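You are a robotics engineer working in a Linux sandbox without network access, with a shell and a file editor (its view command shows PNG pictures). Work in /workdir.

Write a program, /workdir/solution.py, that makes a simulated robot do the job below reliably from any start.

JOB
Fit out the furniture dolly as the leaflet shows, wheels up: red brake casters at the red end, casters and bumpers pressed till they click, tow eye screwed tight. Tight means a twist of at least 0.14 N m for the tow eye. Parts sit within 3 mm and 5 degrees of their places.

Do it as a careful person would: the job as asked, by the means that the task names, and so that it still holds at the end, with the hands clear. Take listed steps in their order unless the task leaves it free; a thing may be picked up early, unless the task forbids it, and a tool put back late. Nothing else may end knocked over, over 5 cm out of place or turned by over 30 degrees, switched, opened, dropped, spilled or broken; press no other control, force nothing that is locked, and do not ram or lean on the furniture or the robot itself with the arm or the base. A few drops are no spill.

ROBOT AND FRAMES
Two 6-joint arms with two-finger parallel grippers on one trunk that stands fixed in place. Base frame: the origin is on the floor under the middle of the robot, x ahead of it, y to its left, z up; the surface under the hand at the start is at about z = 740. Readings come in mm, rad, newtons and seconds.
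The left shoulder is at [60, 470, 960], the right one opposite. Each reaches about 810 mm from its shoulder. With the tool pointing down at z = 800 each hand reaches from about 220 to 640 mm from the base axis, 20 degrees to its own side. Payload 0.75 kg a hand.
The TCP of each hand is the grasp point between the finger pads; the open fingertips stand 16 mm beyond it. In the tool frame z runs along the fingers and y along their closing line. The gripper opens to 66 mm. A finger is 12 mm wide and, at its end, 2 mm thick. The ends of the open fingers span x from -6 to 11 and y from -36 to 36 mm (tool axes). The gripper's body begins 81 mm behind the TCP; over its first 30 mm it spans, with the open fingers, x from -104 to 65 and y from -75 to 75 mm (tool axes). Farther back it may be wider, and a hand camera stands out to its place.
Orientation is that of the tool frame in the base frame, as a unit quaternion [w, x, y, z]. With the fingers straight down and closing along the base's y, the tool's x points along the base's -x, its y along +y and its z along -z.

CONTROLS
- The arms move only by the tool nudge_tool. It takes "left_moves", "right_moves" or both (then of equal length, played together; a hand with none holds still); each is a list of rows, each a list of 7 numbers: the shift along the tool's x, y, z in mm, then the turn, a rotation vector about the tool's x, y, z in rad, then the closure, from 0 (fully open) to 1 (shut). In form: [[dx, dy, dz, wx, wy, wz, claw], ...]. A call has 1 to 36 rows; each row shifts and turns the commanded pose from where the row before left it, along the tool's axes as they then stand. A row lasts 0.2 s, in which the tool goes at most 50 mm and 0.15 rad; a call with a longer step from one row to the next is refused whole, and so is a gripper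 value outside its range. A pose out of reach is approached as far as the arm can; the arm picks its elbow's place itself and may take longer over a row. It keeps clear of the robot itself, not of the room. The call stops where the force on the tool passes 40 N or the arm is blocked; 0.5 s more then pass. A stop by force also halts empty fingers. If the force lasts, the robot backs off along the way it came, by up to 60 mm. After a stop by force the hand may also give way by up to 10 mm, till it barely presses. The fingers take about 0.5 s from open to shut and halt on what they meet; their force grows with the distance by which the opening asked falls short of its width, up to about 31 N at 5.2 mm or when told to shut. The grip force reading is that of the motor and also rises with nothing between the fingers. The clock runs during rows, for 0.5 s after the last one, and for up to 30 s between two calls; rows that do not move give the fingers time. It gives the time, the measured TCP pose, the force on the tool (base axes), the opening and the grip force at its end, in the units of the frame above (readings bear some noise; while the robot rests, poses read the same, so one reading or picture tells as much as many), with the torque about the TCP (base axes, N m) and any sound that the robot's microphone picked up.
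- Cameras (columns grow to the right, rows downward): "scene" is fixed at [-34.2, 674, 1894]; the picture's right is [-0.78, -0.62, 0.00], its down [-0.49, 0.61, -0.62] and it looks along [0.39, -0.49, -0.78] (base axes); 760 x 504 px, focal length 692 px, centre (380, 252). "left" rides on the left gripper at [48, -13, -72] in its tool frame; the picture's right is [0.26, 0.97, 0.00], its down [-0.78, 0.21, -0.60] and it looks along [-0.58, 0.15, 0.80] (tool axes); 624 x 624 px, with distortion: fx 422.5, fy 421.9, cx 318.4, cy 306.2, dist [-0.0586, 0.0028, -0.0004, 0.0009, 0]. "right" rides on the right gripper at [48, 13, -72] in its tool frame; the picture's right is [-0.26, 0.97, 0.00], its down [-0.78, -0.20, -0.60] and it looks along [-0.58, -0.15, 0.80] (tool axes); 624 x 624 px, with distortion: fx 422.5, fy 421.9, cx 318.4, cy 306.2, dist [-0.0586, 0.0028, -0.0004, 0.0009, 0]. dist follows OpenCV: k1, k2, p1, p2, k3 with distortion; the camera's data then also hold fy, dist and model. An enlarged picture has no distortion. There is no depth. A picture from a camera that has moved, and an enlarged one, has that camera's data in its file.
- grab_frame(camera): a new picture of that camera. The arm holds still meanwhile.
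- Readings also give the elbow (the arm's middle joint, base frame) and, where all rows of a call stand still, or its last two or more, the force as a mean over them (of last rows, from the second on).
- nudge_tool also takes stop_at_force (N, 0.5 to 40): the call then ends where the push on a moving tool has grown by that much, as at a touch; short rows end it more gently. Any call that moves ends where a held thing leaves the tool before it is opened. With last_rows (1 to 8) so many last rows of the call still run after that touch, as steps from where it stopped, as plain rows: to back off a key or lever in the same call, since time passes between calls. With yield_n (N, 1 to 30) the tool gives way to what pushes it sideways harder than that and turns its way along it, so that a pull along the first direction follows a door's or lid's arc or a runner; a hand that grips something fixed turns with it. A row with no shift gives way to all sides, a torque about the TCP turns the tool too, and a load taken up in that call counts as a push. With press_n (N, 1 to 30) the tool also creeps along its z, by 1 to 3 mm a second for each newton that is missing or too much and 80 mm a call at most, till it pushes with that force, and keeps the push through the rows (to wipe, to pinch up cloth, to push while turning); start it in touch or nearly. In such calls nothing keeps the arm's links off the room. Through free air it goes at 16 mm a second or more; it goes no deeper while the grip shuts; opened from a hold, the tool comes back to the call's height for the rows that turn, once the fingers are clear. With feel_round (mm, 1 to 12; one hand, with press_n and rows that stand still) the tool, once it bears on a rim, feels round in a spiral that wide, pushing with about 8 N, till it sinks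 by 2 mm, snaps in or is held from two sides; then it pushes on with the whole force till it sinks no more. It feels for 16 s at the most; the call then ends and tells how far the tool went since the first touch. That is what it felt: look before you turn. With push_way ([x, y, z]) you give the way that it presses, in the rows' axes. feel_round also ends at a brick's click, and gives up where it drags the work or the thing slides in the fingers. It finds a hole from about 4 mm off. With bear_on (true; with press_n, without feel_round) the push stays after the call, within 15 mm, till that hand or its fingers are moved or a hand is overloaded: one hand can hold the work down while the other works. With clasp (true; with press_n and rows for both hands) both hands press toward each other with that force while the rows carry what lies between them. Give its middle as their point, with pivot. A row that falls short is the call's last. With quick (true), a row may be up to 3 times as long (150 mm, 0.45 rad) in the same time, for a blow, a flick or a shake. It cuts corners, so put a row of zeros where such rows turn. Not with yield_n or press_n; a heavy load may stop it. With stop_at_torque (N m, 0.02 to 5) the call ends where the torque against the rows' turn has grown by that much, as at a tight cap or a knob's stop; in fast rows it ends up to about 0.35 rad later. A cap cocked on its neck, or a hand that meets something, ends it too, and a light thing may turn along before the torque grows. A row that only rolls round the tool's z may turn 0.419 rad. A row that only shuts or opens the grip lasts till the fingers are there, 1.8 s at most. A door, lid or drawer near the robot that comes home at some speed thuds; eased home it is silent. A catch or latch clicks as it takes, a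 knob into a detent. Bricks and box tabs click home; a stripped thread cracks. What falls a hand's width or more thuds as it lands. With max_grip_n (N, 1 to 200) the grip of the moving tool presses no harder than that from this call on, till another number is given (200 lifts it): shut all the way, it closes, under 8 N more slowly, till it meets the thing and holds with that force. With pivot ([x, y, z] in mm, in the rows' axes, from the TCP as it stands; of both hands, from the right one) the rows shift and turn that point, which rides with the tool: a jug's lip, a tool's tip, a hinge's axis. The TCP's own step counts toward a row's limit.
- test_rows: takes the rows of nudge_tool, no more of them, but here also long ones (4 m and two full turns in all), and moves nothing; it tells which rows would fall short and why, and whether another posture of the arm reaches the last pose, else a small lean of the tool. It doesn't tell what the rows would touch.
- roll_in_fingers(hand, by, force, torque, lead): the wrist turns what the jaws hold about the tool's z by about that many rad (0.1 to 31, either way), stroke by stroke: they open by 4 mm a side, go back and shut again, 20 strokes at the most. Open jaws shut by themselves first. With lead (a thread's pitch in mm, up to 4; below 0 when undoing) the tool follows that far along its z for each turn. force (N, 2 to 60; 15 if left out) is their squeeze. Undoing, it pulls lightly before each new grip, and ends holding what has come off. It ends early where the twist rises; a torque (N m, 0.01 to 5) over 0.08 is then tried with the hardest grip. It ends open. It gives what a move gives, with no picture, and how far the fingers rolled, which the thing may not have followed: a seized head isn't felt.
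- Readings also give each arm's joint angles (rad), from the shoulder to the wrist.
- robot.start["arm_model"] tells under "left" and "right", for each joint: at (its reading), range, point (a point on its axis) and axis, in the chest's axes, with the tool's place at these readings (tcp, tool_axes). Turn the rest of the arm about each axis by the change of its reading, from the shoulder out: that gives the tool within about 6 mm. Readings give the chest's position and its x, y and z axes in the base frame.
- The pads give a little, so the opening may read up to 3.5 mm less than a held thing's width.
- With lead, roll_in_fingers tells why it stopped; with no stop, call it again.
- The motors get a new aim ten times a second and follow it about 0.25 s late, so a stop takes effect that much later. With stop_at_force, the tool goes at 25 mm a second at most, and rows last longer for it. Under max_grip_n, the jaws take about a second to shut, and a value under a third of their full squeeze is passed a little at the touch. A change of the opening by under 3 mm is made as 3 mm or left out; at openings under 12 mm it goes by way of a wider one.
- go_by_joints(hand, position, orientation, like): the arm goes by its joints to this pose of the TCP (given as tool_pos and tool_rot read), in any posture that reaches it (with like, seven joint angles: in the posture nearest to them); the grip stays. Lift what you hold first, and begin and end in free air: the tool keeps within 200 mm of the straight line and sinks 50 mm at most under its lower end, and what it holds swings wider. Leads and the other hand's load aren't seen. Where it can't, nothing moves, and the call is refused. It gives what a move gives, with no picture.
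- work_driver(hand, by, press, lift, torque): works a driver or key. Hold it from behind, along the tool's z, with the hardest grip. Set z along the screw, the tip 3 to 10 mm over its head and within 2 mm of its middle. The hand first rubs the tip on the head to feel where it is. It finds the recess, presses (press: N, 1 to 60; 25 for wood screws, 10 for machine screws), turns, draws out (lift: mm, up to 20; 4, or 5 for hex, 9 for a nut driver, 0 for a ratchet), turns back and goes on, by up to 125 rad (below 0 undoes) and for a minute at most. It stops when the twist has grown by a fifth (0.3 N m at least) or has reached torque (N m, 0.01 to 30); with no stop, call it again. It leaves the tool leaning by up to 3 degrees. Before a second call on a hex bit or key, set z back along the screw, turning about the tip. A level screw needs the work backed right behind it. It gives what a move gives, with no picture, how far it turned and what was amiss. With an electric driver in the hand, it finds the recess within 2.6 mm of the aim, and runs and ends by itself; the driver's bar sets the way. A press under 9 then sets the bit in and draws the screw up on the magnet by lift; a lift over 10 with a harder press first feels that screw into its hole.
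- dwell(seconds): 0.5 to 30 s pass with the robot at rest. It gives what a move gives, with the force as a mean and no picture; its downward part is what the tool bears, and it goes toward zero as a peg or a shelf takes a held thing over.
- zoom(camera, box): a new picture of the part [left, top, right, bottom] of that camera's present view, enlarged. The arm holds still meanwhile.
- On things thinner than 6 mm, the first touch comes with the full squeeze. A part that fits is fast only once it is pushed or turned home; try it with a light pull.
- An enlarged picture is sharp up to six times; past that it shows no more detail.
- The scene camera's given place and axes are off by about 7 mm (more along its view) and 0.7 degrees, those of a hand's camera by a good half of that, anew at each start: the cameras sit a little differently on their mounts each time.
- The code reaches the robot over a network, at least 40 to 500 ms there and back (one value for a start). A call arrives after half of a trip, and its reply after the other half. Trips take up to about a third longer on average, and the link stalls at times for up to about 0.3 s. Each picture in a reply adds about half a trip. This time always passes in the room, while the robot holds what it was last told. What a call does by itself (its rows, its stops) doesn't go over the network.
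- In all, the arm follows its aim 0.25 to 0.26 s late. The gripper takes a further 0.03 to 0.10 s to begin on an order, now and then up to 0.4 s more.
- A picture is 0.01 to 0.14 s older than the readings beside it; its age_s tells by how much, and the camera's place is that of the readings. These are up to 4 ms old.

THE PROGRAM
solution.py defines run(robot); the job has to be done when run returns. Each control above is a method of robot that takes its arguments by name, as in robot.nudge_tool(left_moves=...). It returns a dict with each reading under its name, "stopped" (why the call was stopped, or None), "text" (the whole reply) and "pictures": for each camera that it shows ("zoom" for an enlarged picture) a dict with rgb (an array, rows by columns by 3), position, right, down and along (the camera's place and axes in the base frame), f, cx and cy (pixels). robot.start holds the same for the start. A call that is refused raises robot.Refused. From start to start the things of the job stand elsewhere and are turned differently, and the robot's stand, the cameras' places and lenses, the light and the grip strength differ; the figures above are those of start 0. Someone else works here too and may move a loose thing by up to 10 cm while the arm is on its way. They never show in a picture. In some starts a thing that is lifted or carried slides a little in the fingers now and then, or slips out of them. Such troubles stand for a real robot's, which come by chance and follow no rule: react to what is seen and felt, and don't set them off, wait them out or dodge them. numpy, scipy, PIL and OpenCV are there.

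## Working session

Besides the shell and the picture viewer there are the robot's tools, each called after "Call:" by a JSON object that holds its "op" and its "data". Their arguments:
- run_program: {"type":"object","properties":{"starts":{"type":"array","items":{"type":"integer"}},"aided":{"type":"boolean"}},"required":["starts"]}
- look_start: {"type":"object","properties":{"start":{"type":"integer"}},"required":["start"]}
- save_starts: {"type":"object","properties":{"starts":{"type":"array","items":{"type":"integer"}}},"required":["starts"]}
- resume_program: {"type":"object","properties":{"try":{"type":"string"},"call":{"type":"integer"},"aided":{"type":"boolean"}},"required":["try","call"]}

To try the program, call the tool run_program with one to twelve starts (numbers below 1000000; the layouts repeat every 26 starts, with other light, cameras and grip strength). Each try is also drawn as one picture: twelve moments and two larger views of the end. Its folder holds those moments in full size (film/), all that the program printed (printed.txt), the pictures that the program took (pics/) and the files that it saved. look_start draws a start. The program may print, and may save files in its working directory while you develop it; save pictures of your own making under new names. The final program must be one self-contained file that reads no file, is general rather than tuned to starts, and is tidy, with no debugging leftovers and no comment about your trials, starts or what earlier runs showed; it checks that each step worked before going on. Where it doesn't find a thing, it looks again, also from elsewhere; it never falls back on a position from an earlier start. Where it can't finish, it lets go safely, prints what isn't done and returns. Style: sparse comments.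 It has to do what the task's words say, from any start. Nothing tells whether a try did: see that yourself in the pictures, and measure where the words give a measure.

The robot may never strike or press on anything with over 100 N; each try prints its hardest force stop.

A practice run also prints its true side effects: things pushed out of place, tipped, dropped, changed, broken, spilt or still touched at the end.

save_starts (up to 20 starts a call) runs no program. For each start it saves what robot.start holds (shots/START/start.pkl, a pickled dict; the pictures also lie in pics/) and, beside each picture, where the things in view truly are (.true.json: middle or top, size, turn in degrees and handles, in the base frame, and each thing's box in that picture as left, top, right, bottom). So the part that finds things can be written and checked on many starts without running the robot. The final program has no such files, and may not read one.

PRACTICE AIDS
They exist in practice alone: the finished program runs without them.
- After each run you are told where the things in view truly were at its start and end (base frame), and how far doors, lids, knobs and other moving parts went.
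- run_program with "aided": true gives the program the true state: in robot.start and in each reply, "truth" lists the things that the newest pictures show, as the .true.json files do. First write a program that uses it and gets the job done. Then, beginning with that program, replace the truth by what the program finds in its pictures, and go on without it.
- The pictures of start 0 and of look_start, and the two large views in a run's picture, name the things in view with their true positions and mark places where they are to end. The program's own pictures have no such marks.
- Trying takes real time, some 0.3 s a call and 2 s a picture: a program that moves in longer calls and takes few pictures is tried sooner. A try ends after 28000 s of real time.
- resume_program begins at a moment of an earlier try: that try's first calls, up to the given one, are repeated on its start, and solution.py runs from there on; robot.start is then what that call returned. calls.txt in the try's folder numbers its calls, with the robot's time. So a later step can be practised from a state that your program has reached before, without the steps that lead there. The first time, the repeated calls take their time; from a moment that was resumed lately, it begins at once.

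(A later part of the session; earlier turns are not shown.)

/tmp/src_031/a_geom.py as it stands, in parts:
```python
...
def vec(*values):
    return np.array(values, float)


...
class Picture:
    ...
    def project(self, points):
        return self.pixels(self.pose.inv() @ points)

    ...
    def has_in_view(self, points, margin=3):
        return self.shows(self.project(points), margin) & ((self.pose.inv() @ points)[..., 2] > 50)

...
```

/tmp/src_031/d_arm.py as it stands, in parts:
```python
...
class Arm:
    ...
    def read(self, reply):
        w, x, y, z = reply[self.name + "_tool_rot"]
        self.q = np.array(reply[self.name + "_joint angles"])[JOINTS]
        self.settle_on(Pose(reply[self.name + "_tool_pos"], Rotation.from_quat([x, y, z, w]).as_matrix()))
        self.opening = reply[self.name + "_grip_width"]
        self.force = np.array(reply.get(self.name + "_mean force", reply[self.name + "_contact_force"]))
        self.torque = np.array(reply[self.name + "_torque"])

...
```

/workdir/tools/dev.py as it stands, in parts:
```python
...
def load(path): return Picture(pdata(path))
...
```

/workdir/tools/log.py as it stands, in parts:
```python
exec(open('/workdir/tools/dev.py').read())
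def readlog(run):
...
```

Call:
{"op": "run_program", "data": {"starts": [260,262,265,269,272]}}

```text
start 260: the program ran to its end; ended at 1202 s after 577 calls; force stops 0; side effects: none; picture: runs/031_start260/film.png
truly, at the start (base frame, mm): dolly frame middle [535.0, 15.0, 760.0], turned -1.0 degrees; caster bushing middle [692.0, 365.0, 759.0], turned -130.0 degrees; caster bushing middle [398.0, 342.0, 759.0], turned -112.0 degrees; caster bushing middle [391.0, 171.0, 759.0], turned 13.0 degrees; caster bushing middle [540.0, 183.0, 759.0], turned -171.0 degrees; plain caster middle [455.0, -199.0, 784.0], turned 19.0 degrees; plain caster middle [511.0, -323.0, 756.0], turned 61.0 degrees; brake caster middle [539.0, -170.0, 784.0], turned 19.0 degrees; brake caster middle [562.0, -236.0, 784.0], turned 19.0 degrees; end bumper middle [359.0, 268.0, 753.0], turned -73.0 degrees; end bumper middle [348.0, -181.0, 753.0], turned 22.0 degrees; tow eye middle [579.0, 283.0, 789.0], turned -88.0 degrees; caster wheel middle [466.0, -195.0, 817.0], turned to -0.0 degrees (shut 0.0, open 360.0); caster wheel middle [541.0, -170.0, 817.0], turned to 0.0 degrees (shut 0.0, open 360.0); caster wheel middle [564.0, -236.0, 817.0], turned to 0.0 degrees (shut 0.0, open 360.0); caster block middle [502.0, -220.0, 757.0], turned -71.0 degrees
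truly, at the end (base frame, mm): dolly frame middle [407.0, -51.0, 760.0], turned 16.0 degrees; caster bushing middle [265.0, -6.0, 772.0], turned 86.0 degrees; caster bushing middle [505.0, 63.0, 772.0], turned 171.0 degrees; caster bushing middle [310.0, -164.0, 772.0], turned 73.0 degrees; caster bushing middle [550.0, -95.0, 772.0], turned -112.0 degrees; plain caster middle [265.0, -3.0, 801.0], turned 89.0 degrees; plain caster middle [311.0, -167.0, 801.0], turned -57.0 degrees; brake caster middle [514.0, 71.0, 801.0], turned 39.0 degrees; brake caster middle [560.0, -88.0, 801.0], turned 40.0 degrees; end bumper middle [261.0, -93.0, 775.0], turned 16.0 degrees; end bumper middle [553.0, -9.0, 775.0], turned -164.0 degrees; tow eye middle [431.0, -130.0, 796.0], turned -33.0 degrees; worn brake middle [380.0, -525.0, 756.0], turned 90.0 degrees; tension knob middle [380.0, -620.0, 752.0], turned 90.0 degrees; caster wheel middle [318.0, -176.0, 834.0], turned to 3.2 degrees (shut 0.0, open 360.0); scrap tray middle [530.0, -422.0, 754.0], turned -90.0 degrees
truly, parts that move: caster wheel turns from 0 (shut) to 360 (open) degrees: -0 at the start, -0 to -0 on the way, -0 at the end; caster wheel turns from 0 (shut) to 360 (open) degrees: 0 at the start, 0 to 0 on the way, 0 at the end; caster wheel turns from 0 (shut) to 360 (open) degrees: 0 at the start, 0 to 0 on the way, 0 at the end; caster wheel turns from 0 (shut) to 360 (open) degrees: 0 at the start, 0 to 3.2 on the way, 3.2 at the end; caster wheel turns from 0 (shut) to 360 (open) degrees: 0 at the start, 0 to 0 on the way, 0 at the end; caster wheel turns from 0 (shut) to 360 (open) degrees: -0 at the start, -0 to -0 on the way, -0 at the end; caster wheel turns from 0 (shut) to 360 (open)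 degrees: 0 at the start, 0 to 0 on the way, 0 at the end; caster wheel turns from 0 (shut) to 360 (open) degrees: 0 at the start, 0 to 0 on the way, -0 at the end
The dolly is fitted out.

start 262: the program ran to its end; ended at 1402 s after 560 calls; force stops 0; side effects: none; picture: runs/031_start262/film.png
truly, at the start (base frame, mm): dolly frame middle [422.0, 87.0, 760.0], turned -177.0 degrees; caster bushing middle [436.0, 366.0, 759.0], turned -158.0 degrees; caster bushing middle [648.0, 304.0, 759.0], turned -112.0 degrees; caster bushing middle [649.0, 239.0, 759.0], turned 66.0 degrees; caster bushing middle [384.0, -74.0, 759.0], turned 34.0 degrees; plain caster middle [414.0, -226.0, 784.0], turned 6.0 degrees; plain caster middle [422.0, -296.0, 784.0], turned 6.0 degrees; brake caster middle [525.0, -119.0, 754.0], turned 28.0 degrees; brake caster middle [546.0, -297.0, 755.0], turned 109.0 degrees; end bumper middle [351.0, 333.0, 753.0], turned 40.0 degrees; end bumper middle [353.0, -138.0, 753.0], turned -93.0 degrees; tow eye middle [545.0, 285.0, 789.0], turned -90.0 degrees; caster wheel middle [425.0, -225.0, 817.0], turned to 0.0 degrees (shut 0.0, open 360.0); caster wheel middle [433.0, -295.0, 817.0], turned to -0.0 degrees (shut 0.0, open 360.0); caster block middle [455.0, -257.0, 757.0], turned -84.0 degrees; caster wheel middle [542.0, -148.0, 754.0], turned to -0.0 degrees (shut 0.0, open 360.0)
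truly, at the end (base frame, mm): dolly frame middle [409.0, 2.0, 760.0], turned -149.0 degrees; caster bushing middle [558.0, -4.0, 772.0], turned 98.0 degrees; caster bushing middle [473.0, 137.0, 772.0], turned -95.0 degrees; caster bushing middle [259.0, 8.0, 772.0], turned -16.0 degrees; caster bushing middle [344.0, -133.0, 772.0], turned 64.0 degrees; plain caster middle [474.0, 140.0, 801.0], turned 70.0 degrees; plain caster middle [560.0, -2.0, 801.0], turned 42.0 degrees; brake caster middle [347.0, -145.0, 801.0], turned -76.0 degrees; end bumper middle [539.0, 81.0, 775.0], turned -150.0 degrees; end bumper middle [278.0, -76.0, 775.0], turned 31.0 degrees; tow eye middle [367.0, 73.0, 796.0], turned -39.0 degrees; worn brake middle [330.0, -525.0, 756.0], turned 90.0 degrees; tension knob middle [330.0, -620.0, 752.0], turned 90.0 degrees; scrap tray middle [480.0, -422.0, 754.0], turned -90.0 degrees; film dispenser stand middle [455.0, -575.0, 817.0], turned -90.0 degrees; caster block middle [453.0, -257.0, 757.0], turned -81.0 degrees
truly, parts that move: caster wheel turns from 0 (shut) to 360 (open) degrees: 0 at the start, 0 to 0 on the way, 0 at the end; caster wheel turns from 0 (shut) to 360 (open) degrees: -0 at the start, -0 to -0 on the way, 0 at the end; caster wheel turns from 0 (shut) to 360 (open) degrees: -0 at the start, -0 to -0 on the way, -0 at the end; caster wheel turns from 0 (shut) to 360 (open) degrees: -0 at the start, -0.3 to 76.8 on the way, 76.3 at the end; caster wheel turns from 0 (shut) to 360 (open) degrees: -0 at the start, -0 to -0 on the way, -0 at the end; caster wheel turns from 0 (shut) to 360 (open) degrees: 0 at the start, 0 to 0 on the way, 0 at the end; caster wheel turns from 0 (shut) to 360 (open) degrees: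 -0 at the start, -0 to -0 on the way, 0 at the end; caster wheel turns from 0 (shut) to 360 (open) degrees: -0 at the start, -0 to -0 on the way, -0 at the end
The dolly is fitted out.

start 265: the program ran to its end; ended at 1934 s after 736 calls; force stops 0; side effects: none; picture: runs/031_start265/film.png
truly, at the start (base frame, mm): dolly frame middle [510.0, -75.0, 760.0], turned -90.0 degrees; caster bushing middle [619.0, 267.0, 759.0], turned -1.0 degrees; caster bushing middle [669.0, -91.0, 759.0], turned -169.0 degrees; caster bushing middle [423.0, 204.0, 759.0], turned 22.0 degrees; caster bushing middle [408.0, 145.0, 759.0], turned -1.0 degrees; plain caster middle [572.0, -292.0, 784.0], turned -13.0 degrees; plain caster middle [507.0, -371.0, 756.0], turned -12.0 degrees; brake caster middle [660.0, -312.0, 784.0], turned -13.0 degrees; brake caster middle [618.0, -403.0, 779.0], turned 88.0 degrees; end bumper middle [348.0, -11.0, 753.0], turned -2.0 degrees; end bumper middle [418.0, -335.0, 753.0], turned -165.0 degrees; tow eye middle [636.0, 162.0, 789.0], turned -97.0 degrees; caster wheel middle [584.0, -294.0, 817.0], turned to 0.0 degrees (shut 0.0, open 360.0); caster wheel middle [512.0, -406.0, 753.0], turned to 0.0 degrees (shut 0.0, open 360.0); caster wheel middle [619.0, -399.0, 812.0], turned to 0.0 degrees (shut 0.0, open 360.0); caster block middle [601.0, -334.0, 757.0], turned -103.0 degrees
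truly, at the end (base frame, mm): dolly frame middle [432.0, -61.0, 760.0], turned -109.0 degrees; caster bushing middle [313.0, -152.0, 772.0], turned -57.0 degrees; caster bushing middle [469.0, -205.0, 772.0], turned 178.0 degrees; caster bushing middle [551.0, 31.0, 772.0], turned 125.0 degrees; caster bushing middle [394.0, 85.0, 772.0], turned 0.0 degrees; plain caster middle [552.0, 33.0, 801.0], turned 60.0 degrees; plain caster middle [396.0, 82.0, 801.0], turned -60.0 degrees; brake caster middle [461.0, -197.0, 801.0], turned 131.0 degrees; brake caster middle [314.0, -164.0, 801.0], turned -85.0 degrees; end bumper middle [481.0, 83.0, 775.0], turned 71.0 degrees; tow eye middle [354.0, -34.0, 796.0], turned -29.0 degrees; worn brake middle [380.0, -625.0, 756.0], turned 90.0 degrees; caster wheel middle [314.0, -166.0, 834.0], turned to 1.0 degrees (shut 0.0, open 360.0); caster wheel middle [460.0, -195.0, 834.0], turned to -0.2 degrees (shut 0.0, open 360.0); scrap tray middle [530.0, -522.0, 754.0], turned -90.0 degrees; tension knob middle [380.0, -720.0, 752.0], turned 90.0 degrees
truly, parts that move: caster wheel turns from 0 (shut) to 360 (open) degrees: 0 at the start, 0 to 0 on the way, -0 at the end; caster wheel turns from 0 (shut) to 360 (open) degrees: 0 at the start, 0 to 0 on the way, 0 at the end; caster wheel turns from 0 (shut) to 360 (open) degrees: 0 at the start, 0 to 0 on the way, 0 at the end; caster wheel turns from 0 (shut) to 360 (open) degrees: 0 at the start, 0 to 0 on the way, 0 at the end; caster wheel turns from 0 (shut) to 360 (open) degrees: 0 at the start, 0 to 93.3 on the way, 93.3 at the end; caster wheel turns from 0 (shut) to 360 (open) degrees: 0 at the start, 0 to 0 on the way, 0 at the end; caster wheel turns from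 0 (shut) to 360 (open) degrees: 0 at the start, 0 to 0 on the way, 0 at the end; caster wheel turns from 0 (shut) to 360 (open) degrees: 0 at the start, 0 to 0 on the way, 0 at the end
The dolly is fitted out.

start 269: the program ran to its end; ended at 1187 s after 575 calls; force stops 0; side effects: none; picture: runs/031_start269/film.png
truly, at the start (base frame, mm): dolly frame middle [542.0, 29.0, 760.0], turned -11.0 degrees; caster bushing middle [681.0, 402.0, 759.0], turned 39.0 degrees; caster bushing middle [500.0, 246.0, 759.0], turned 62.0 degrees; caster bushing middle [679.0, 236.0, 759.0], turned -13.0 degrees; caster bushing middle [366.0, 380.0, 759.0], turned -26.0 degrees; plain caster middle [441.0, -191.0, 784.0], turned 4.0 degrees; plain caster middle [446.0, -260.0, 784.0], turned 4.0 degrees; brake caster middle [531.0, -184.0, 784.0], turned 4.0 degrees; brake caster middle [535.0, -254.0, 784.0], turned 4.0 degrees; end bumper middle [353.0, 296.0, 753.0], turned 124.0 degrees; end bumper middle [356.0, -174.0, 753.0], turned 1.0 degrees; tow eye middle [602.0, 331.0, 789.0], turned -88.0 degrees; caster wheel middle [453.0, -190.0, 817.0], turned to -0.0 degrees (shut 0.0, open 360.0); caster wheel middle [458.0, -260.0, 817.0], turned to -0.0 degrees (shut 0.0, open 360.0); caster wheel middle [533.0, -184.0, 817.0], turned to 0.0 degrees (shut 0.0, open 360.0); caster block middle [481.0, -223.0, 757.0], turned -86.0 degrees
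truly, at the end (base frame, mm): dolly frame middle [406.0, -45.0, 760.0], turned 4.0 degrees; caster bushing middle [286.0, -134.0, 772.0], turned -103.0 degrees; caster bushing middle [525.0, 45.0, 772.0], turned 25.0 degrees; caster bushing middle [276.0, 30.0, 772.0], turned -162.0 degrees; caster bushing middle [536.0, -119.0, 772.0], turned 77.0 degrees; plain caster middle [275.0, 33.0, 801.0], turned 99.0 degrees; plain caster middle [288.0, -133.0, 801.0], turned 51.0 degrees; brake caster middle [533.0, 55.0, 801.0], turned 51.0 degrees; brake caster middle [543.0, -110.0, 801.0], turned 51.0 degrees; end bumper middle [254.0, -54.0, 775.0], turned -176.0 degrees; end bumper middle [557.0, -35.0, 775.0], turned 3.0 degrees; tow eye middle [411.0, -127.0, 796.0], turned -67.0 degrees; worn brake middle [380.0, -475.0, 756.0], turned 90.0 degrees; tension knob middle [380.0, -570.0, 752.0], turned 90.0 degrees; top hub middle [380.0, -660.0, 756.0], turned 90.0 degrees; film dispenser stand middle [505.0, -525.0, 817.0], turned -90.0 degrees
truly, parts that move: caster wheel turns from 0 (shut) to 360 (open) degrees: -0 at the start, -0 to -0 on the way, -0 at the end; caster wheel turns from 0 (shut) to 360 (open) degrees: -0 at the start, -0 to -0 on the way, 0 at the end; caster wheel turns from 0 (shut) to 360 (open) degrees: 0 at the start, 0 to 0 on the way, 0 at the end; caster wheel turns from 0 (shut) to 360 (open) degrees: 0 at the start, 0 to 0 on the way, -0 at the end; caster wheel turns from 0 (shut) to 360 (open) degrees: 0 at the start, 0 to 0 on the way, 0 at the end; caster wheel turns from 0 (shut) to 360 (open) degrees: -0 at the start, -0 to -0 on the way, -0 at the end; caster wheel turns from 0 (shut) to 360 (open) degrees: -0 at the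 start, -0 to -0 on the way, 0 at the end; caster wheel turns from 0 (shut) to 360 (open) degrees: 0 at the start, 0 to 0 on the way, 0 at the end
The dolly is fitted out.

start 272: the program ran to its end; ended at 1296 s after 606 calls; force stops 0; side effects: none; picture: runs/031_start272/film.png
truly, at the start (base frame, mm): dolly frame middle [458.0, 9.0, 760.0], turned -89.0 degrees; caster bushing middle [617.0, 281.0, 759.0], turned 86.0 degrees; caster bushing middle [304.0, 23.0, 759.0], turned 29.0 degrees; caster bushing middle [621.0, 172.0, 759.0], turned 42.0 degrees; caster bushing middle [331.0, 311.0, 759.0], turned 151.0 degrees; plain caster middle [456.0, -202.0, 784.0], turned 4.0 degrees; plain caster middle [371.0, -307.0, 756.0], turned 25.0 degrees; brake caster middle [546.0, -196.0, 784.0], turned 4.0 degrees; brake caster middle [531.0, -323.0, 754.0], turned 82.0 degrees; end bumper middle [309.0, 214.0, 753.0], turned -92.0 degrees; end bumper middle [301.0, -230.0, 753.0], turned -11.0 degrees; tow eye middle [527.0, 272.0, 789.0], turned -80.0 degrees; caster wheel middle [468.0, -201.0, 817.0], turned to 0.0 degrees (shut 0.0, open 360.0); caster wheel middle [548.0, -196.0, 817.0], turned to 0.0 degrees (shut 0.0, open 360.0); caster wheel middle [368.0, -272.0, 753.0], turned to 7.0 degrees (shut 0.0, open 360.0); caster block middle [496.0, -234.0, 757.0], turned -86.0 degrees
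truly, at the end (base frame, mm): dolly frame middle [354.0, 6.0, 760.0], turned -88.0 degrees; caster bushing middle [432.0, 134.0, 772.0], turned -52.0 degrees; caster bushing middle [267.0, 129.0, 772.0], turned -47.0 degrees; caster bushing middle [275.0, -122.0, 772.0], turned -43.0 degrees; plain caster middle [433.0, 136.0, 801.0], turned 79.0 degrees; plain caster middle [268.0, 126.0, 801.0], turned -63.0 degrees; brake caster middle [450.0, -110.0, 801.0], turned 32.0 degrees; brake caster middle [275.0, -133.0, 801.0], turned -88.0 degrees; end bumper middle [349.0, 158.0, 775.0], turned -88.0 degrees; end bumper middle [358.0, -146.0, 775.0], turned 92.0 degrees; tow eye middle [271.0, 3.0, 796.0], turned -94.0 degrees; worn brake middle [330.0, -525.0, 756.0], turned 90.0 degrees; tension knob middle [330.0, -620.0, 752.0], turned 90.0 degrees; scrap tray middle [480.0, -422.0, 754.0], turned -90.0 degrees; film dispenser stand middle [455.0, -575.0, 817.0], turned -90.0 degrees; bushing block middle [472.0, 260.0, 757.0], turned -80.0 degrees
truly, parts that move: caster wheel turns from 0 (shut) to 360 (open) degrees: 0 at the start, 0 to 0 on the way, -0 at the end; caster wheel turns from 0 (shut) to 360 (open) degrees: 0 at the start, 0 to 0 on the way, 0 at the end; caster wheel turns from 0 (shut) to 360 (open) degrees: 7 at the start, 7 to 7 on the way, 7 at the end; caster wheel turns from 0 (shut) to 360 (open) degrees: 0 at the start, 0 to 7 on the way, 7 at the end; caster wheel turns from 0 (shut) to 360 (open) degrees: -0 at the start, -0 to -0 on the way, -0 at the end; caster wheel turns from 0 (shut) to 360 (open) degrees: 0 at the start, 0 to 0 on the way, 0 at the end; caster wheel turns from 0 (shut) to 360 (open) degrees: -0 at the start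, -0 to -0 on the way, -0 at the end; caster wheel turns from 0 (shut) to 360 (open) degrees: 0 at the start, 0 to 0 on the way, 0 at the end
The dolly is fitted out.
```

```bash
cd /workdir; cmp solution.py runs/031_start260/solution.py && echo same; python3 - <<'E'
import glob,os,cv2,numpy as np
rows=[]
for r in ('030_start231','031_start262','031_start265','031_start272'):
    pics=sorted(glob.glob(f'runs/{r}/pics/*.png'),key=lambda f:int(os.path.basename(f).split('_')[0]))
    film=cv2.imread(f'runs/{r}/film.png')[600:1000,18:620]
    ims=[cv2.resize(film,(500,332)),cv2.resize(cv2.imread(pics[-1]),(332,332))]
    im=np.hstack(ims); cv2.putText(im,r,(4,16),0,.55,(0,255,0),2); rows.append(im)
cv2.imwrite('/tmp/a.png',np.vstack([np.hstack(rows[:2]),np.hstack(rows[2:])]))
E
ls runs/031_start262/film
```

```text
same
00_0s.png
01_34s.png
02_80s.png
03_156s.png
04_223s.png
05_314s.png
06_499s.png
07_685s.png
08_921s.png
09_1113s.png
10_1237s.png
11_1402s.png
```

View /tmp/a.png

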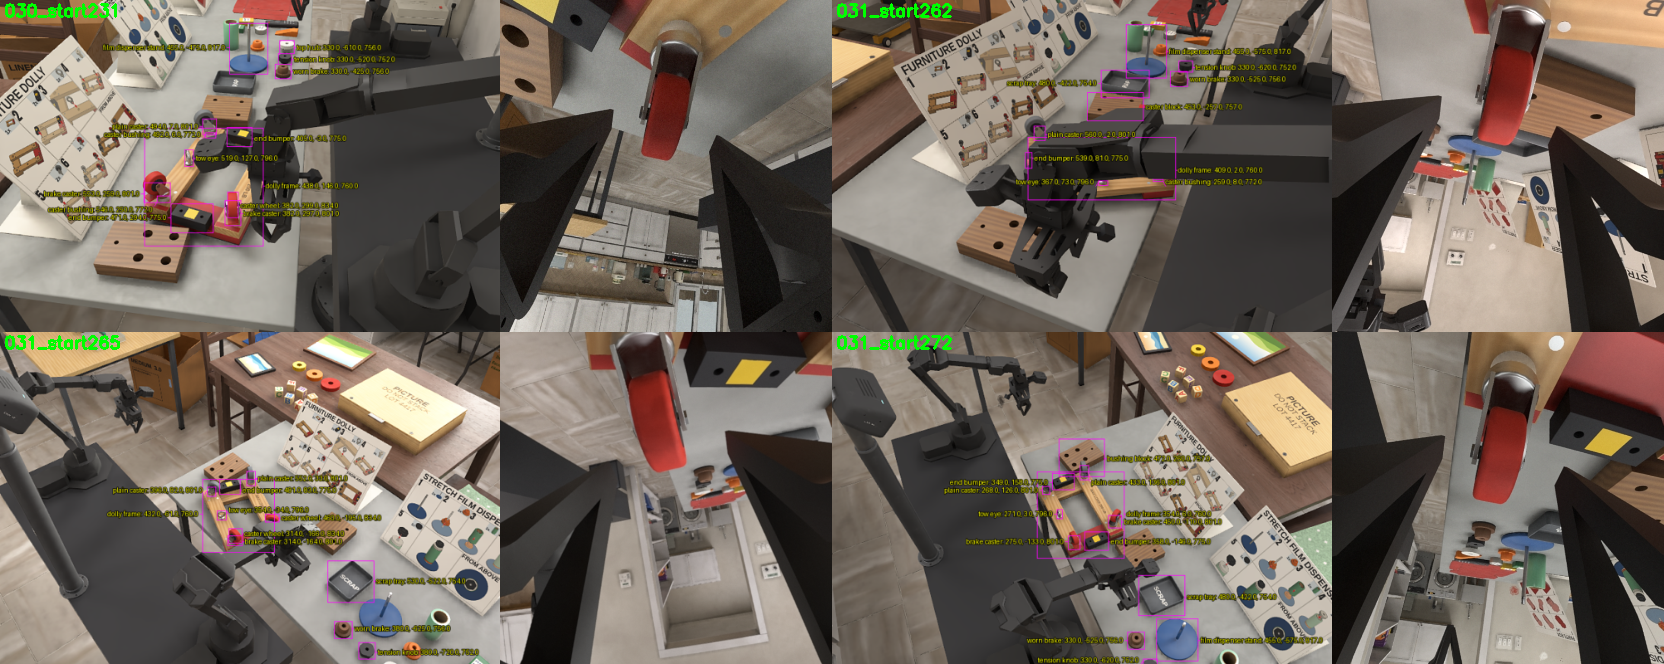

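```bash
cd /workdir; cat > /tmp/q11.py <<'E'
exec(open('/workdir/tools/dev.py').read())
rows=[]
for r,P,kind in (('030_start231',vec(330,41,791),'plain caster'),('031_start262',vec(259,8,791),'brake caster')):
    pics=sorted((f for f in glob.glob(f'/workdir/runs/{r}/pics/*.png') if f.endswith(('left.png','right.png'))),key=lambda f:int(os.path.basename(f).split('_')[0]))
    seen=[f for f in pics[-40:] if load(f).has_in_view(P,10)][-4:]
    ims=[]
    for f in seen:
        p=load(f); im=cv2.imread(f); cv2.circle(im,tuple(int(v) for v in p.project(P[None])[0]),70,(0,255,0),2)
        im=cv2.resize(im,(380,380),interpolation=cv2.INTER_AREA); cv2.putText(im,r[-3:]+' '+os.path.basename(f),(4,374),0,.5,(0,255,0),1); ims.append(im)
    rows.append(np.hstack(ims))
cv2.imwrite('/tmp/a.png',np.vstack(rows))
E
python3 /tmp/q11.py
```

```text
(no output)
```

View /tmp/a.png

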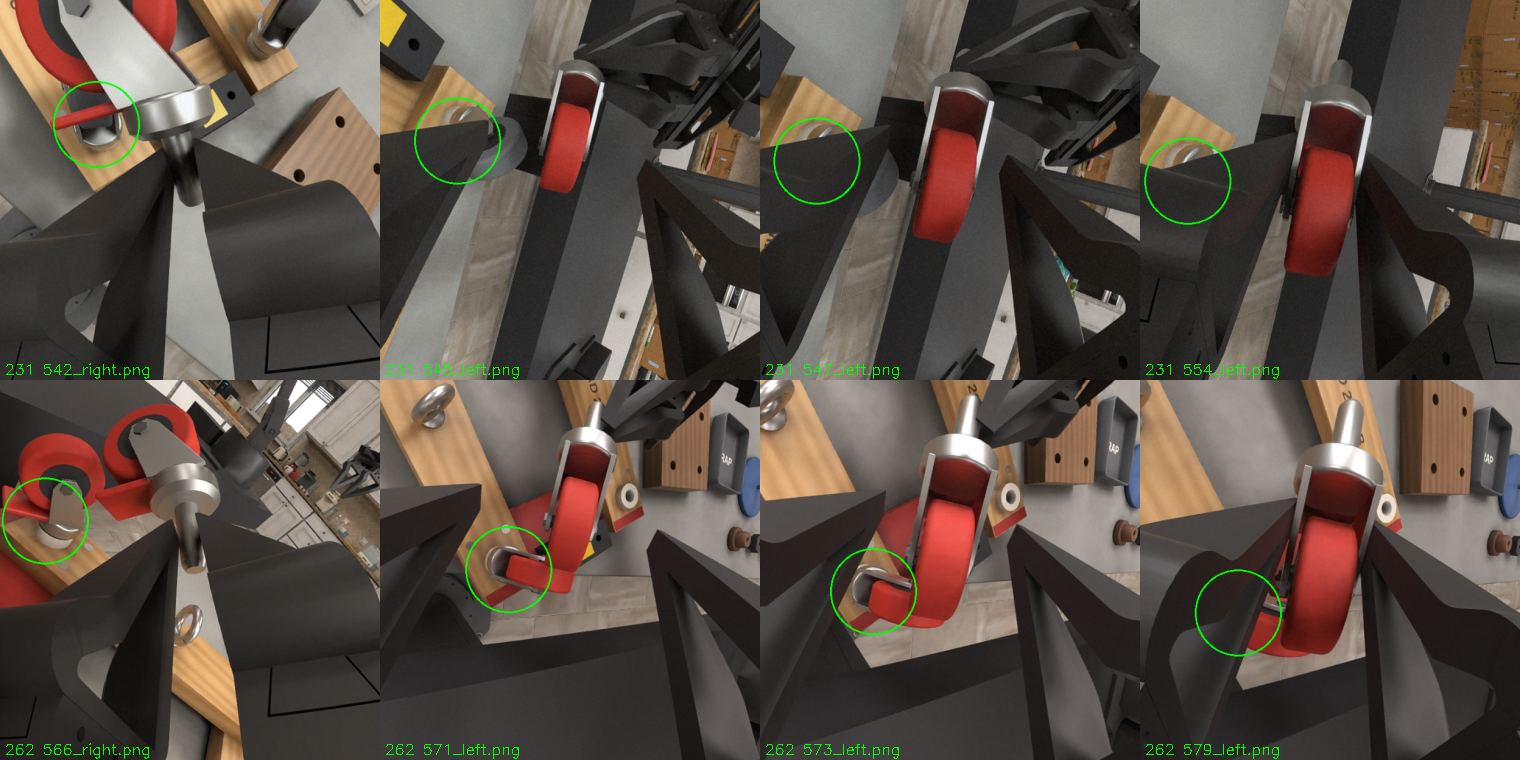

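```bash
cd /workdir; wc -l solution.py; cmp solution.py runs/031_*/solution.py && echo same_as_031; ls runs | tail -3; grep -nE "open\(|pickle|truth|imwrite|\.save\(" solution.py | head; grep -nE "^\s*#" solution.py | head -40
```

```text
2774 solution.py
031_start265
031_start269
031_start272
19:# ---------------------------------------------------------------- geometry
158:# ---------------------------------------------------------------- shapes
247:# ---------------------------------------------------------------- fitting a shape to a picture
277:        # Steel that faces down or sideways mirrors what lies behind it, a little darker.
418:# ---------------------------------------------------------------- the things, in their own axes (mm)
505:# ---------------------------------------------------------------- one arm
692:# ---------------------------------------------------------------- both arms, the cameras and their calibration
904:# ---------------------------------------------------------------- finding things in a picture
1137:# ---------------------------------------------------------------- what stands on the table
1326:        # Behind and to the right of the job's things stand the leaflet and other work.
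1380:        # What lies the wrong way up or round is turned in two steps, if need be after a move into the open.
1405:# ---------------------------------------------------------------- ways to hold a part and to bring it to its place
1450:        # The camera sees a part's tip best when it is on the lower side of a leaning hand.
1474:# With the wheel on the camera's side a caster hides its stem, so those grips cost more.
1509:        # For the fingers, then for the hand's body: heights widened by a margin, and the cost of dipping into them.
1633:# ---------------------------------------------------------------- the places on the frame, and moving the frame into reach
1756:    # The frame goes straight, or first toward the robot and then sideways and round.
1776:# ---------------------------------------------------------------- moving about and looking
1780:# Places of the left hand, with its yaw and tilt, from which the table is first looked over; the right one's mirror them.
1934:        # A part on its side looks much alike in several poses, so all of them are tried.
2094:            # Between the pads a part can slide and swing, but not move across them; a great change needs good grounds.
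2108:# ---------------------------------------------------------------- taking, placing, pressing and screwing
2110:# How far a part enters its seat, and how far its leading end lies below its origin.
2307:            # Stirring would swing the smaller parts in the fingers.
2386:        # A touch on the rail beside the insert tells the height that the eye must sink below.
2435:            # The fingers close across the ring, the wrist as far back as it goes.
2536:# ---------------------------------------------------------------- the job
2674:        # A part that already stands in its seat is worked on there, but taken out every third time.cmp: invalid --ignore-initial value ‘runs/031_start262/solution.py’
cmp: Try 'cmp --help' for more information.
```

Call:
{"op": "run_program", "data": {"starts": [285,287,289,293,294]}}

```text
start 285: the program ran to its end; ended at 1056 s after 532 calls; force stops 0; side effects: none; picture: runs/032_start285/film.png
truly, at the start (base frame, mm): dolly frame middle [493.0, 2.0, 760.0], turned -86.0 degrees; caster bushing middle [650.0, 42.0, 759.0], turned -167.0 degrees; caster bushing middle [651.0, -80.0, 759.0], turned -73.0 degrees; caster bushing middle [331.0, 125.0, 759.0], turned -22.0 degrees; caster bushing middle [670.0, 259.0, 759.0], turned -77.0 degrees; plain caster middle [435.0, -236.0, 784.0], turned 16.0 degrees; plain caster middle [471.0, -332.0, 783.0], turned 76.0 degrees; brake caster middle [521.0, -211.0, 784.0], turned 16.0 degrees; brake caster middle [540.0, -278.0, 784.0], turned 16.0 degrees; end bumper middle [337.0, 322.0, 753.0], turned 113.0 degrees; end bumper middle [342.0, -242.0, 753.0], turned 140.0 degrees; tow eye middle [568.0, 279.0, 789.0], turned -88.0 degrees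; caster wheel middle [446.0, -233.0, 817.0], turned to -0.0 degrees (shut 0.0, open 360.0); caster wheel middle [523.0, -211.0, 817.0], turned to 0.0 degrees (shut 0.0, open 360.0); caster wheel middle [474.0, -325.0, 817.0], turned to -0.3 degrees (shut 0.0, open 360.0); caster block middle [481.0, -259.0, 757.0], turned -74.0 degrees
truly, at the end (base frame, mm): dolly frame middle [431.0, 3.0, 760.0], turned -81.0 degrees; caster bushing middle [330.0, 114.0, 772.0], turned -27.0 degrees; caster bushing middle [368.0, -133.0, 772.0], turned -32.0 degrees; caster bushing middle [531.0, -108.0, 772.0], turned -26.0 degrees; caster bushing middle [493.0, 140.0, 772.0], turned -66.0 degrees; plain caster middle [331.0, 116.0, 801.0], turned 62.0 degrees; brake caster middle [540.0, -100.0, 801.0], turned 38.0 degrees; brake caster middle [377.0, -125.0, 801.0], turned 38.0 degrees; end bumper middle [408.0, 153.0, 775.0], turned -82.0 degrees; end bumper middle [454.0, -147.0, 775.0], turned 99.0 degrees; tow eye middle [349.0, -10.0, 796.0], turned -62.0 degrees; worn brake middle [380.0, -525.0, 756.0], turned 90.0 degrees; tension knob middle [380.0, -620.0, 752.0], turned 90.0 degrees; scrap tray middle [530.0, -422.0, 754.0], turned -90.0 degrees; caster block middle [475.0, -262.0, 757.0], turned -74.0 degrees; film dispenser stand middle [505.0, -575.0, 817.0], turned -90.0 degrees
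truly, parts that move: caster wheel turns from 0 (shut) to 360 (open) degrees: -0 at the start, -0 to -0 on the way, -0 at the end; caster wheel turns from 0 (shut) to 360 (open) degrees: 0 at the start, 0 to 0 on the way, 0 at the end; caster wheel turns from 0 (shut) to 360 (open) degrees: -0.3 at the start, -0.3 to -0.3 on the way, -0.3 at the end; caster wheel turns from 0 (shut) to 360 (open) degrees: -0.3 at the start, -0.3 to 0 on the way, -0.3 at the end; caster wheel turns from 0 (shut) to 360 (open) degrees: 0 at the start, 0 to 0 on the way, 0 at the end; caster wheel turns from 0 (shut) to 360 (open) degrees: -0.3 at the start, -0.3 to -0.3 on the way, -0.3 at the end; caster wheel turns from 0 (shut) to 360 (open) degrees: -0.3 at the start, -0.3 to -0.3 on the way, -0.3 at the end; caster wheel turns from 0 (shut) to 360 (open) degrees: -0.3 at the start, -0.3 to -0.3 on the way, -0.3 at the end
The dolly is fitted out.

start 287: the program ran to its end; ended at 1254 s after 557 calls; force stops 0; side effects: none; picture: runs/032_start287/film.png
truly, at the start (base frame, mm): dolly frame middle [481.0, 0.0, 760.0], turned 10.0 degrees; caster bushing middle [616.0, 180.0, 759.0], turned -80.0 degrees; caster bushing middle [701.0, 321.0, 759.0], turned 19.0 degrees; caster bushing middle [358.0, 324.0, 759.0], turned -5.0 degrees; caster bushing middle [366.0, 223.0, 759.0], turned 41.0 degrees; plain caster middle [487.0, -229.0, 784.0], turned -17.0 degrees; plain caster middle [466.0, -296.0, 784.0], turned -17.0 degrees; brake caster middle [572.0, -256.0, 784.0], turned -17.0 degrees; brake caster middle [551.0, -323.0, 784.0], turned -17.0 degrees; end bumper middle [304.0, 234.0, 753.0], turned -4.0 degrees; end bumper middle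 [385.0, -224.0, 753.0], turned 170.0 degrees; tow eye middle [541.0, 286.0, 789.0], turned -90.0 degrees; caster wheel middle [498.0, -233.0, 817.0], turned to -0.0 degrees (shut 0.0, open 360.0); bushing block middle [486.0, 287.0, 757.0], turned -90.0 degrees; caster wheel middle [477.0, -300.0, 817.0], turned to -0.0 degrees (shut 0.0, open 360.0); caster wheel middle [574.0, -257.0, 817.0], turned to 0.0 degrees (shut 0.0, open 360.0)
truly, at the end (base frame, mm): dolly frame middle [360.0, -68.0, 760.0], turned -3.0 degrees; caster bushing middle [231.0, -144.0, 772.0], turned 165.0 degrees; caster bushing middle [239.0, 21.0, 772.0], turned -154.0 degrees; caster bushing middle [489.0, 8.0, 772.0], turned 107.0 degrees; caster bushing middle [481.0, -157.0, 772.0], turned -127.0 degrees; plain caster middle [239.0, 24.0, 801.0], turned 93.0 degrees; plain caster middle [232.0, -141.0, 801.0], turned 69.0 degrees; brake caster middle [498.0, 16.0, 801.0], turned 45.0 degrees; brake caster middle [489.0, -148.0, 801.0], turned 45.0 degrees; end bumper middle [208.0, -60.0, 775.0], turned -3.0 degrees; end bumper middle [512.0, -76.0, 775.0], turned -3.0 degrees; tow eye middle [356.0, -151.0, 796.0], turned -79.0 degrees; worn brake middle [330.0, -525.0, 756.0], turned 90.0 degrees; tension knob middle [330.0, -620.0, 752.0], turned 90.0 degrees; scrap tray middle [480.0, -422.0, 754.0], turned -90.0 degrees; film dispenser stand middle [455.0, -575.0, 817.0], turned -90.0 degrees
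truly, parts that move: caster wheel turns from 0 (shut) to 360 (open) degrees: -0 at the start, -0 to -0 on the way, -0 at the end; caster wheel turns from 0 (shut) to 360 (open) degrees: -0 at the start, -0 to -0 on the way, -0 at the end; caster wheel turns from 0 (shut) to 360 (open) degrees: 0 at the start, 0 to 0 on the way, 0 at the end; caster wheel turns from 0 (shut) to 360 (open) degrees: -0 at the start, -0 to 0.2 on the way, 0.2 at the end; caster wheel turns from 0 (shut) to 360 (open) degrees: 0 at the start, 0 to 0 on the way, 0 at the end; caster wheel turns from 0 (shut) to 360 (open) degrees: -0 at the start, -0 to -0 on the way, -0 at the end; caster wheel turns from 0 (shut) to 360 (open) degrees: -0 at the start, -0 to -0 on the way, -0 at the end; caster wheel turns from 0 (shut) to 360 (open) degrees: 0 at the start, 0 to 0 on the way, 0 at the end
The dolly is fitted out.

start 289: the program ran to its end; ended at 1119 s after 517 calls; force stops 0; side effects: none; picture: runs/032_start289/film.png
truly, at the start (base frame, mm): dolly frame middle [550.0, 127.0, 760.0], turned -83.0 degrees; caster bushing middle [330.0, 296.0, 759.0], turned 49.0 degrees; caster bushing middle [333.0, 104.0, 759.0], turned -39.0 degrees; caster bushing middle [627.0, 438.0, 764.0], turned 91.0 degrees; caster bushing middle [410.0, 350.0, 759.0], turned -2.0 degrees; plain caster middle [504.0, -147.0, 784.0], turned -3.0 degrees; plain caster middle [500.0, -216.0, 784.0], turned -3.0 degrees; brake caster middle [593.0, -151.0, 784.0], turned -3.0 degrees; brake caster middle [590.0, -221.0, 784.0], turned -3.0 degrees; end bumper middle [377.0, 440.0, 753.0], turned -83.0 degrees; end bumper middle [367.0, -114.0, 753.0], turned -95.0 degrees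; tow eye middle [600.0, 375.0, 789.0], turned -95.0 degrees; bushing block middle [545.0, 380.0, 757.0], turned -95.0 degrees; caster wheel middle [515.0, -147.0, 817.0], turned to -0.0 degrees (shut 0.0, open 360.0); caster wheel middle [512.0, -217.0, 817.0], turned to -0.0 degrees (shut 0.0, open 360.0); caster wheel middle [595.0, -152.0, 817.0], turned to 0.0 degrees (shut 0.0, open 360.0)
truly, at the end (base frame, mm): dolly frame middle [368.0, -38.0, 760.0], turned -103.0 degrees; caster bushing middle [421.0, -178.0, 772.0], turned -72.0 degrees; caster bushing middle [259.0, -142.0, 772.0], turned -139.0 degrees; caster bushing middle [316.0, 102.0, 772.0], turned -161.0 degrees; caster bushing middle [477.0, 65.0, 772.0], turned -121.0 degrees; plain caster middle [477.0, 68.0, 801.0], turned 64.0 degrees; plain caster middle [317.0, 104.0, 801.0], turned 65.0 degrees; brake caster middle [589.0, -156.0, 784.0], turned -3.0 degrees; brake caster middle [423.0, -190.0, 801.0], turned -79.0 degrees; end bumper middle [402.0, 110.0, 775.0], turned -102.0 degrees; end bumper middle [335.0, -187.0, 775.0], turned -103.0 degrees; tow eye middle [288.0, -21.0, 796.0], turned -83.0 degrees; worn brake middle [380.0, -425.0, 756.0], turned 90.0 degrees; tension knob middle [380.0, -520.0, 752.0], turned 90.0 degrees; top hub middle [380.0, -610.0, 756.0], turned 90.0 degrees; film dispenser stand middle [505.0, -475.0, 817.0], turned -90.0 degrees
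truly, parts that move: caster wheel turns from 0 (shut) to 360 (open) degrees: -0 at the start, -0 to -0 on the way, -0 at the end; caster wheel turns from 0 (shut) to 360 (open) degrees: -0 at the start, -0 to -0 on the way, -0 at the end; caster wheel turns from 0 (shut) to 360 (open) degrees: 0 at the start, 0 to 0 on the way, 0 at the end; caster wheel turns from 0 (shut) to 360 (open) degrees: -0 at the start, -0 to -0 on the way, -0 at the end; caster wheel turns from 0 (shut) to 360 (open) degrees: 0 at the start, 0 to 0 on the way, 0 at the end; caster wheel turns from 0 (shut) to 360 (open) degrees: -0 at the start, -0 to -0 on the way, -0 at the end; caster wheel turns from 0 (shut) to 360 (open) degrees: 0 at the start, 0 to 0 on the way, 0 at the end; caster wheel turns from 0 (shut) to 360 (open) degrees: -0 at the start, -0 to -0 on the way, -0 at the end
Not done: a brake caster at the red end

start 293: the program ran to its end; ended at 2862 s after 735 calls; force stops 0; side effects: none; picture: runs/032_start293/film.png
truly, at the start (base frame, mm): dolly frame middle [530.0, 39.0, 760.0], turned 179.0 degrees; caster bushing middle [293.0, 388.0, 759.0], turned -110.0 degrees; caster bushing middle [431.0, 225.0, 759.0], turned -10.0 degrees; caster bushing middle [537.0, 228.0, 759.0], turned 63.0 degrees; caster bushing middle [296.0, 177.0, 759.0], turned -143.0 degrees; plain caster middle [451.0, -139.0, 784.0], turned 4.0 degrees; plain caster middle [466.0, -240.0, 784.0], turned 41.0 degrees; brake caster middle [644.0, -162.0, 754.0], turned -41.0 degrees; brake caster middle [544.0, -254.0, 755.0], turned 71.0 degrees; end bumper middle [338.0, 267.0, 753.0], turned -27.0 degrees; end bumper middle [367.0, -255.0, 753.0],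 turned 174.0 degrees; tow eye middle [558.0, 317.0, 789.0], turned -92.0 degrees; bushing block middle [503.0, 319.0, 757.0], turned -92.0 degrees; caster wheel middle [463.0, -138.0, 817.0], turned to -0.0 degrees (shut 0.0, open 360.0); caster wheel middle [474.0, -235.0, 817.0], turned to -0.1 degrees (shut 0.0, open 360.0); caster block middle [491.0, -171.0, 757.0], turned -86.0 degrees
truly, at the end (base frame, mm): dolly frame middle [406.0, 31.0, 760.0], turned -159.0 degrees; caster bushing middle [259.0, 62.0, 772.0], turned -119.0 degrees; caster bushing middle [319.0, -92.0, 772.0], turned 75.0 degrees; caster bushing middle [492.0, 153.0, 772.0], turned 51.0 degrees; caster bushing middle [553.0, -1.0, 772.0], turned -48.0 degrees; plain caster middle [491.0, 151.0, 801.0], turned -110.0 degrees; plain caster middle [553.0, -3.0, 801.0], turned -66.0 degrees; brake caster middle [248.0, 57.0, 801.0], turned -158.0 degrees; brake caster middle [325.0, -102.0, 801.0], turned -62.0 degrees; end bumper middle [264.0, -25.0, 775.0], turned -159.0 degrees; end bumper middle [547.0, 86.0, 775.0], turned 21.0 degrees; tow eye middle [376.0, 107.0, 796.0], turned -79.0 degrees; worn brake middle [330.0, -475.0, 756.0], turned 90.0 degrees; tension knob middle [330.0, -570.0, 752.0], turned 90.0 degrees; film dispenser stand middle [455.0, -525.0, 817.0], turned -90.0 degrees; scrap tray middle [481.0, -390.0, 754.0], turned -96.0 degrees
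truly, parts that move: caster wheel turns from 0 (shut) to 360 (open) degrees: -0 at the start, -0 to -0 on the way, -0 at the end; caster wheel turns from 0 (shut) to 360 (open) degrees: -0.1 at the start, -0.1 to -0.1 on the way, -0.1 at the end; caster wheel turns from 0 (shut) to 360 (open) degrees: -0 at the start, -18.8 to 79.7 on the way, 78.9 at the end; caster wheel turns from 0 (shut) to 360 (open) degrees: -0 at the start, -0 to -0 on the way, -0 at the end; caster wheel turns from 0 (shut) to 360 (open) degrees: 6.7 at the start, 6.7 to 6.7 on the way, 6.7 at the end; caster wheel turns from 0 (shut) to 360 (open) degrees: 0 at the start, 0 to 0 on the way, 0 at the end; caster wheel turns from 0 (shut) to 360 (open) degrees: -0.1 at the start, -0.1 to -0.1 on the way, -0.1 at the end; caster wheel turns from 0 (shut) to 360 (open) degrees: 0 at the start, 0 to 0 on the way, 0 at the end
The dolly is fitted out.

start 294: the program ran to its end; ended at 1009 s after 490 calls; force stops 0; side effects: none; picture: runs/032_start294/film.png
truly, at the start (base frame, mm): dolly frame middle [456.0, 91.0, 760.0], turned -91.0 degrees; caster bushing middle [679.0, 243.0, 759.0], turned 44.0 degrees; caster bushing middle [302.0, 66.0, 759.0], turned 148.0 degrees; caster bushing middle [637.0, 173.0, 759.0], turned -37.0 degrees; caster bushing middle [424.0, 422.0, 759.0], turned 133.0 degrees; plain caster middle [575.0, -135.0, 784.0], turned -19.0 degrees; plain caster middle [552.0, -201.0, 784.0], turned -19.0 degrees; brake caster middle [659.0, -164.0, 784.0], turned -19.0 degrees; brake caster middle [636.0, -230.0, 784.0], turned -19.0 degrees; end bumper middle [338.0, 318.0, 753.0], turned 60.0 degrees; end bumper middle [428.0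, -156.0, 753.0], turned 119.0 degrees; tow eye middle [554.0, 329.0, 789.0], turned -92.0 degrees; bushing block middle [499.0, 331.0, 757.0], turned -92.0 degrees; caster wheel middle [585.0, -138.0, 817.0], turned to -0.0 degrees (shut 0.0, open 360.0); caster wheel middle [562.0, -204.0, 817.0], turned to -0.0 degrees (shut 0.0, open 360.0); caster block middle [598.0, -180.0, 757.0], turned -109.0 degrees
truly, at the end (base frame, mm): dolly frame middle [349.0, -70.0, 760.0], turned -93.0 degrees; caster bushing middle [274.0, 60.0, 772.0], turned -67.0 degrees; caster bushing middle [439.0, 50.0, 772.0], turned -76.0 degrees; caster bushing middle [259.0, -190.0, 772.0], turned -173.0 degrees; plain caster middle [440.0, 52.0, 801.0], turned 75.0 degrees; plain caster middle [275.0, 62.0, 801.0], turned 74.0 degrees; brake caster middle [247.0, -187.0, 801.0], turned 170.0 degrees; brake caster middle [423.0, -212.0, 801.0], turned -94.0 degrees; end bumper middle [358.0, 82.0, 775.0], turned -93.0 degrees; end bumper middle [340.0, -222.0, 775.0], turned 87.0 degrees; tow eye middle [267.0, -65.0, 796.0], turned -79.0 degrees; worn brake middle [330.0, -475.0, 756.0], turned 90.0 degrees; tension knob middle [330.0, -570.0, 752.0], turned 90.0 degrees; film dispenser stand middle [455.0, -525.0, 817.0], turned -90.0 degrees; caster wheel middle [245.0, -187.0, 834.0], turned to -0.0 degrees (shut 0.0, open 360.0); caster wheel middle [423.0, -214.0, 834.0], turned to 0.1 degrees (shut 0.0, open 360.0)
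truly, parts that move: caster wheel turns from 0 (shut) to 360 (open) degrees: -0 at the start, -0 to -0 on the way, -0 at the end; caster wheel turns from 0 (shut) to 360 (open) degrees: -0 at the start, -0 to -0 on the way, -0 at the end; caster wheel turns from 0 (shut) to 360 (open) degrees: 0 at the start, 0 to 0 on the way, 0 at the end; caster wheel turns from 0 (shut) to 360 (open) degrees: -0 at the start, -0 to -0 on the way, -0 at the end; caster wheel turns from 0 (shut) to 360 (open) degrees: 0 at the start, 0 to 0 on the way, -0 at the end; caster wheel turns from 0 (shut) to 360 (open) degrees: -0 at the start, -0 to -0 on the way, -0 at the end; caster wheel turns from 0 (shut) to 360 (open) degrees: -0 at the start, -0 to -0 on the way, 0 at the end; caster wheel turns from 0 (shut) to 360 (open) degrees: 0 at the start, 0 to 0 on the way, 0 at the end
The dolly is fitted out.
```

```bash
cd /workdir; cat runs/032_start289/printed.txt | tail -20; tail -40 runs/032_start289/calls.txt | cut -c1-200; ls runs/032_start289/pics | tail -30
```

```text
Not done: a brake caster at the red end
478 1058.3 s nudge_tool
479 1059.7 s nudge_tool
480 1061.1 s nudge_tool
481 1062.5 s nudge_tool
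482 1063.9 s nudge_tool
483 1065.3 s nudge_tool
484 1066.7 s nudge_tool
485 1068.1 s nudge_tool
486 1071.1 s nudge_tool
487 1072.5 s nudge_tool
488 1072.8 s grab_frame
489 1074.9 s nudge_tool
490 1076.5 s nudge_tool
491 1078.0 s nudge_tool
492 1079.4 s nudge_tool
493 1081.0 s nudge_tool
494 1082.4 s nudge_tool
495 1083.9 s nudge_tool
496 1085.3 s nudge_tool
497 1086.7 s nudge_tool
498 1088.1 s nudge_tool
499 1089.6 s nudge_tool
500 1091.0 s nudge_tool
501 1092.5 s nudge_tool
502 1093.9 s nudge_tool
503 1095.4 s nudge_tool
504 1096.8 s nudge_tool
505 1098.3 s nudge_tool
506 1099.7 s nudge_tool
507 1101.2 s nudge_tool
508 1102.6 s nudge_tool
509 1104.1 s nudge_tool
510 1105.5 s nudge_tool
511 1107.0 s nudge_tool
512 1108.4 s nudge_tool
513 1109.9 s nudge_tool
514 1111.3 s nudge_tool
515 1112.5 s nudge_tool
516 1113.9 s nudge_tool
517 1118.8 s nudge_tool
457_right.json
457_right.png
459_right.json
459_right.png
476_right.json
476_right.png
478_right.json
478_right.png
480_right.json
480_right.png
489_right.json
489_right.png
491_right.json
491_right.png
493_right.json
493_right.png
508_right.json
508_right.png
510_right.json
510_right.png
512_right.json
512_right.png
520_right.json
520_right.png
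522_right.json
522_right.png
524_right.json
524_right.png
539_right.json
539_right.png
```

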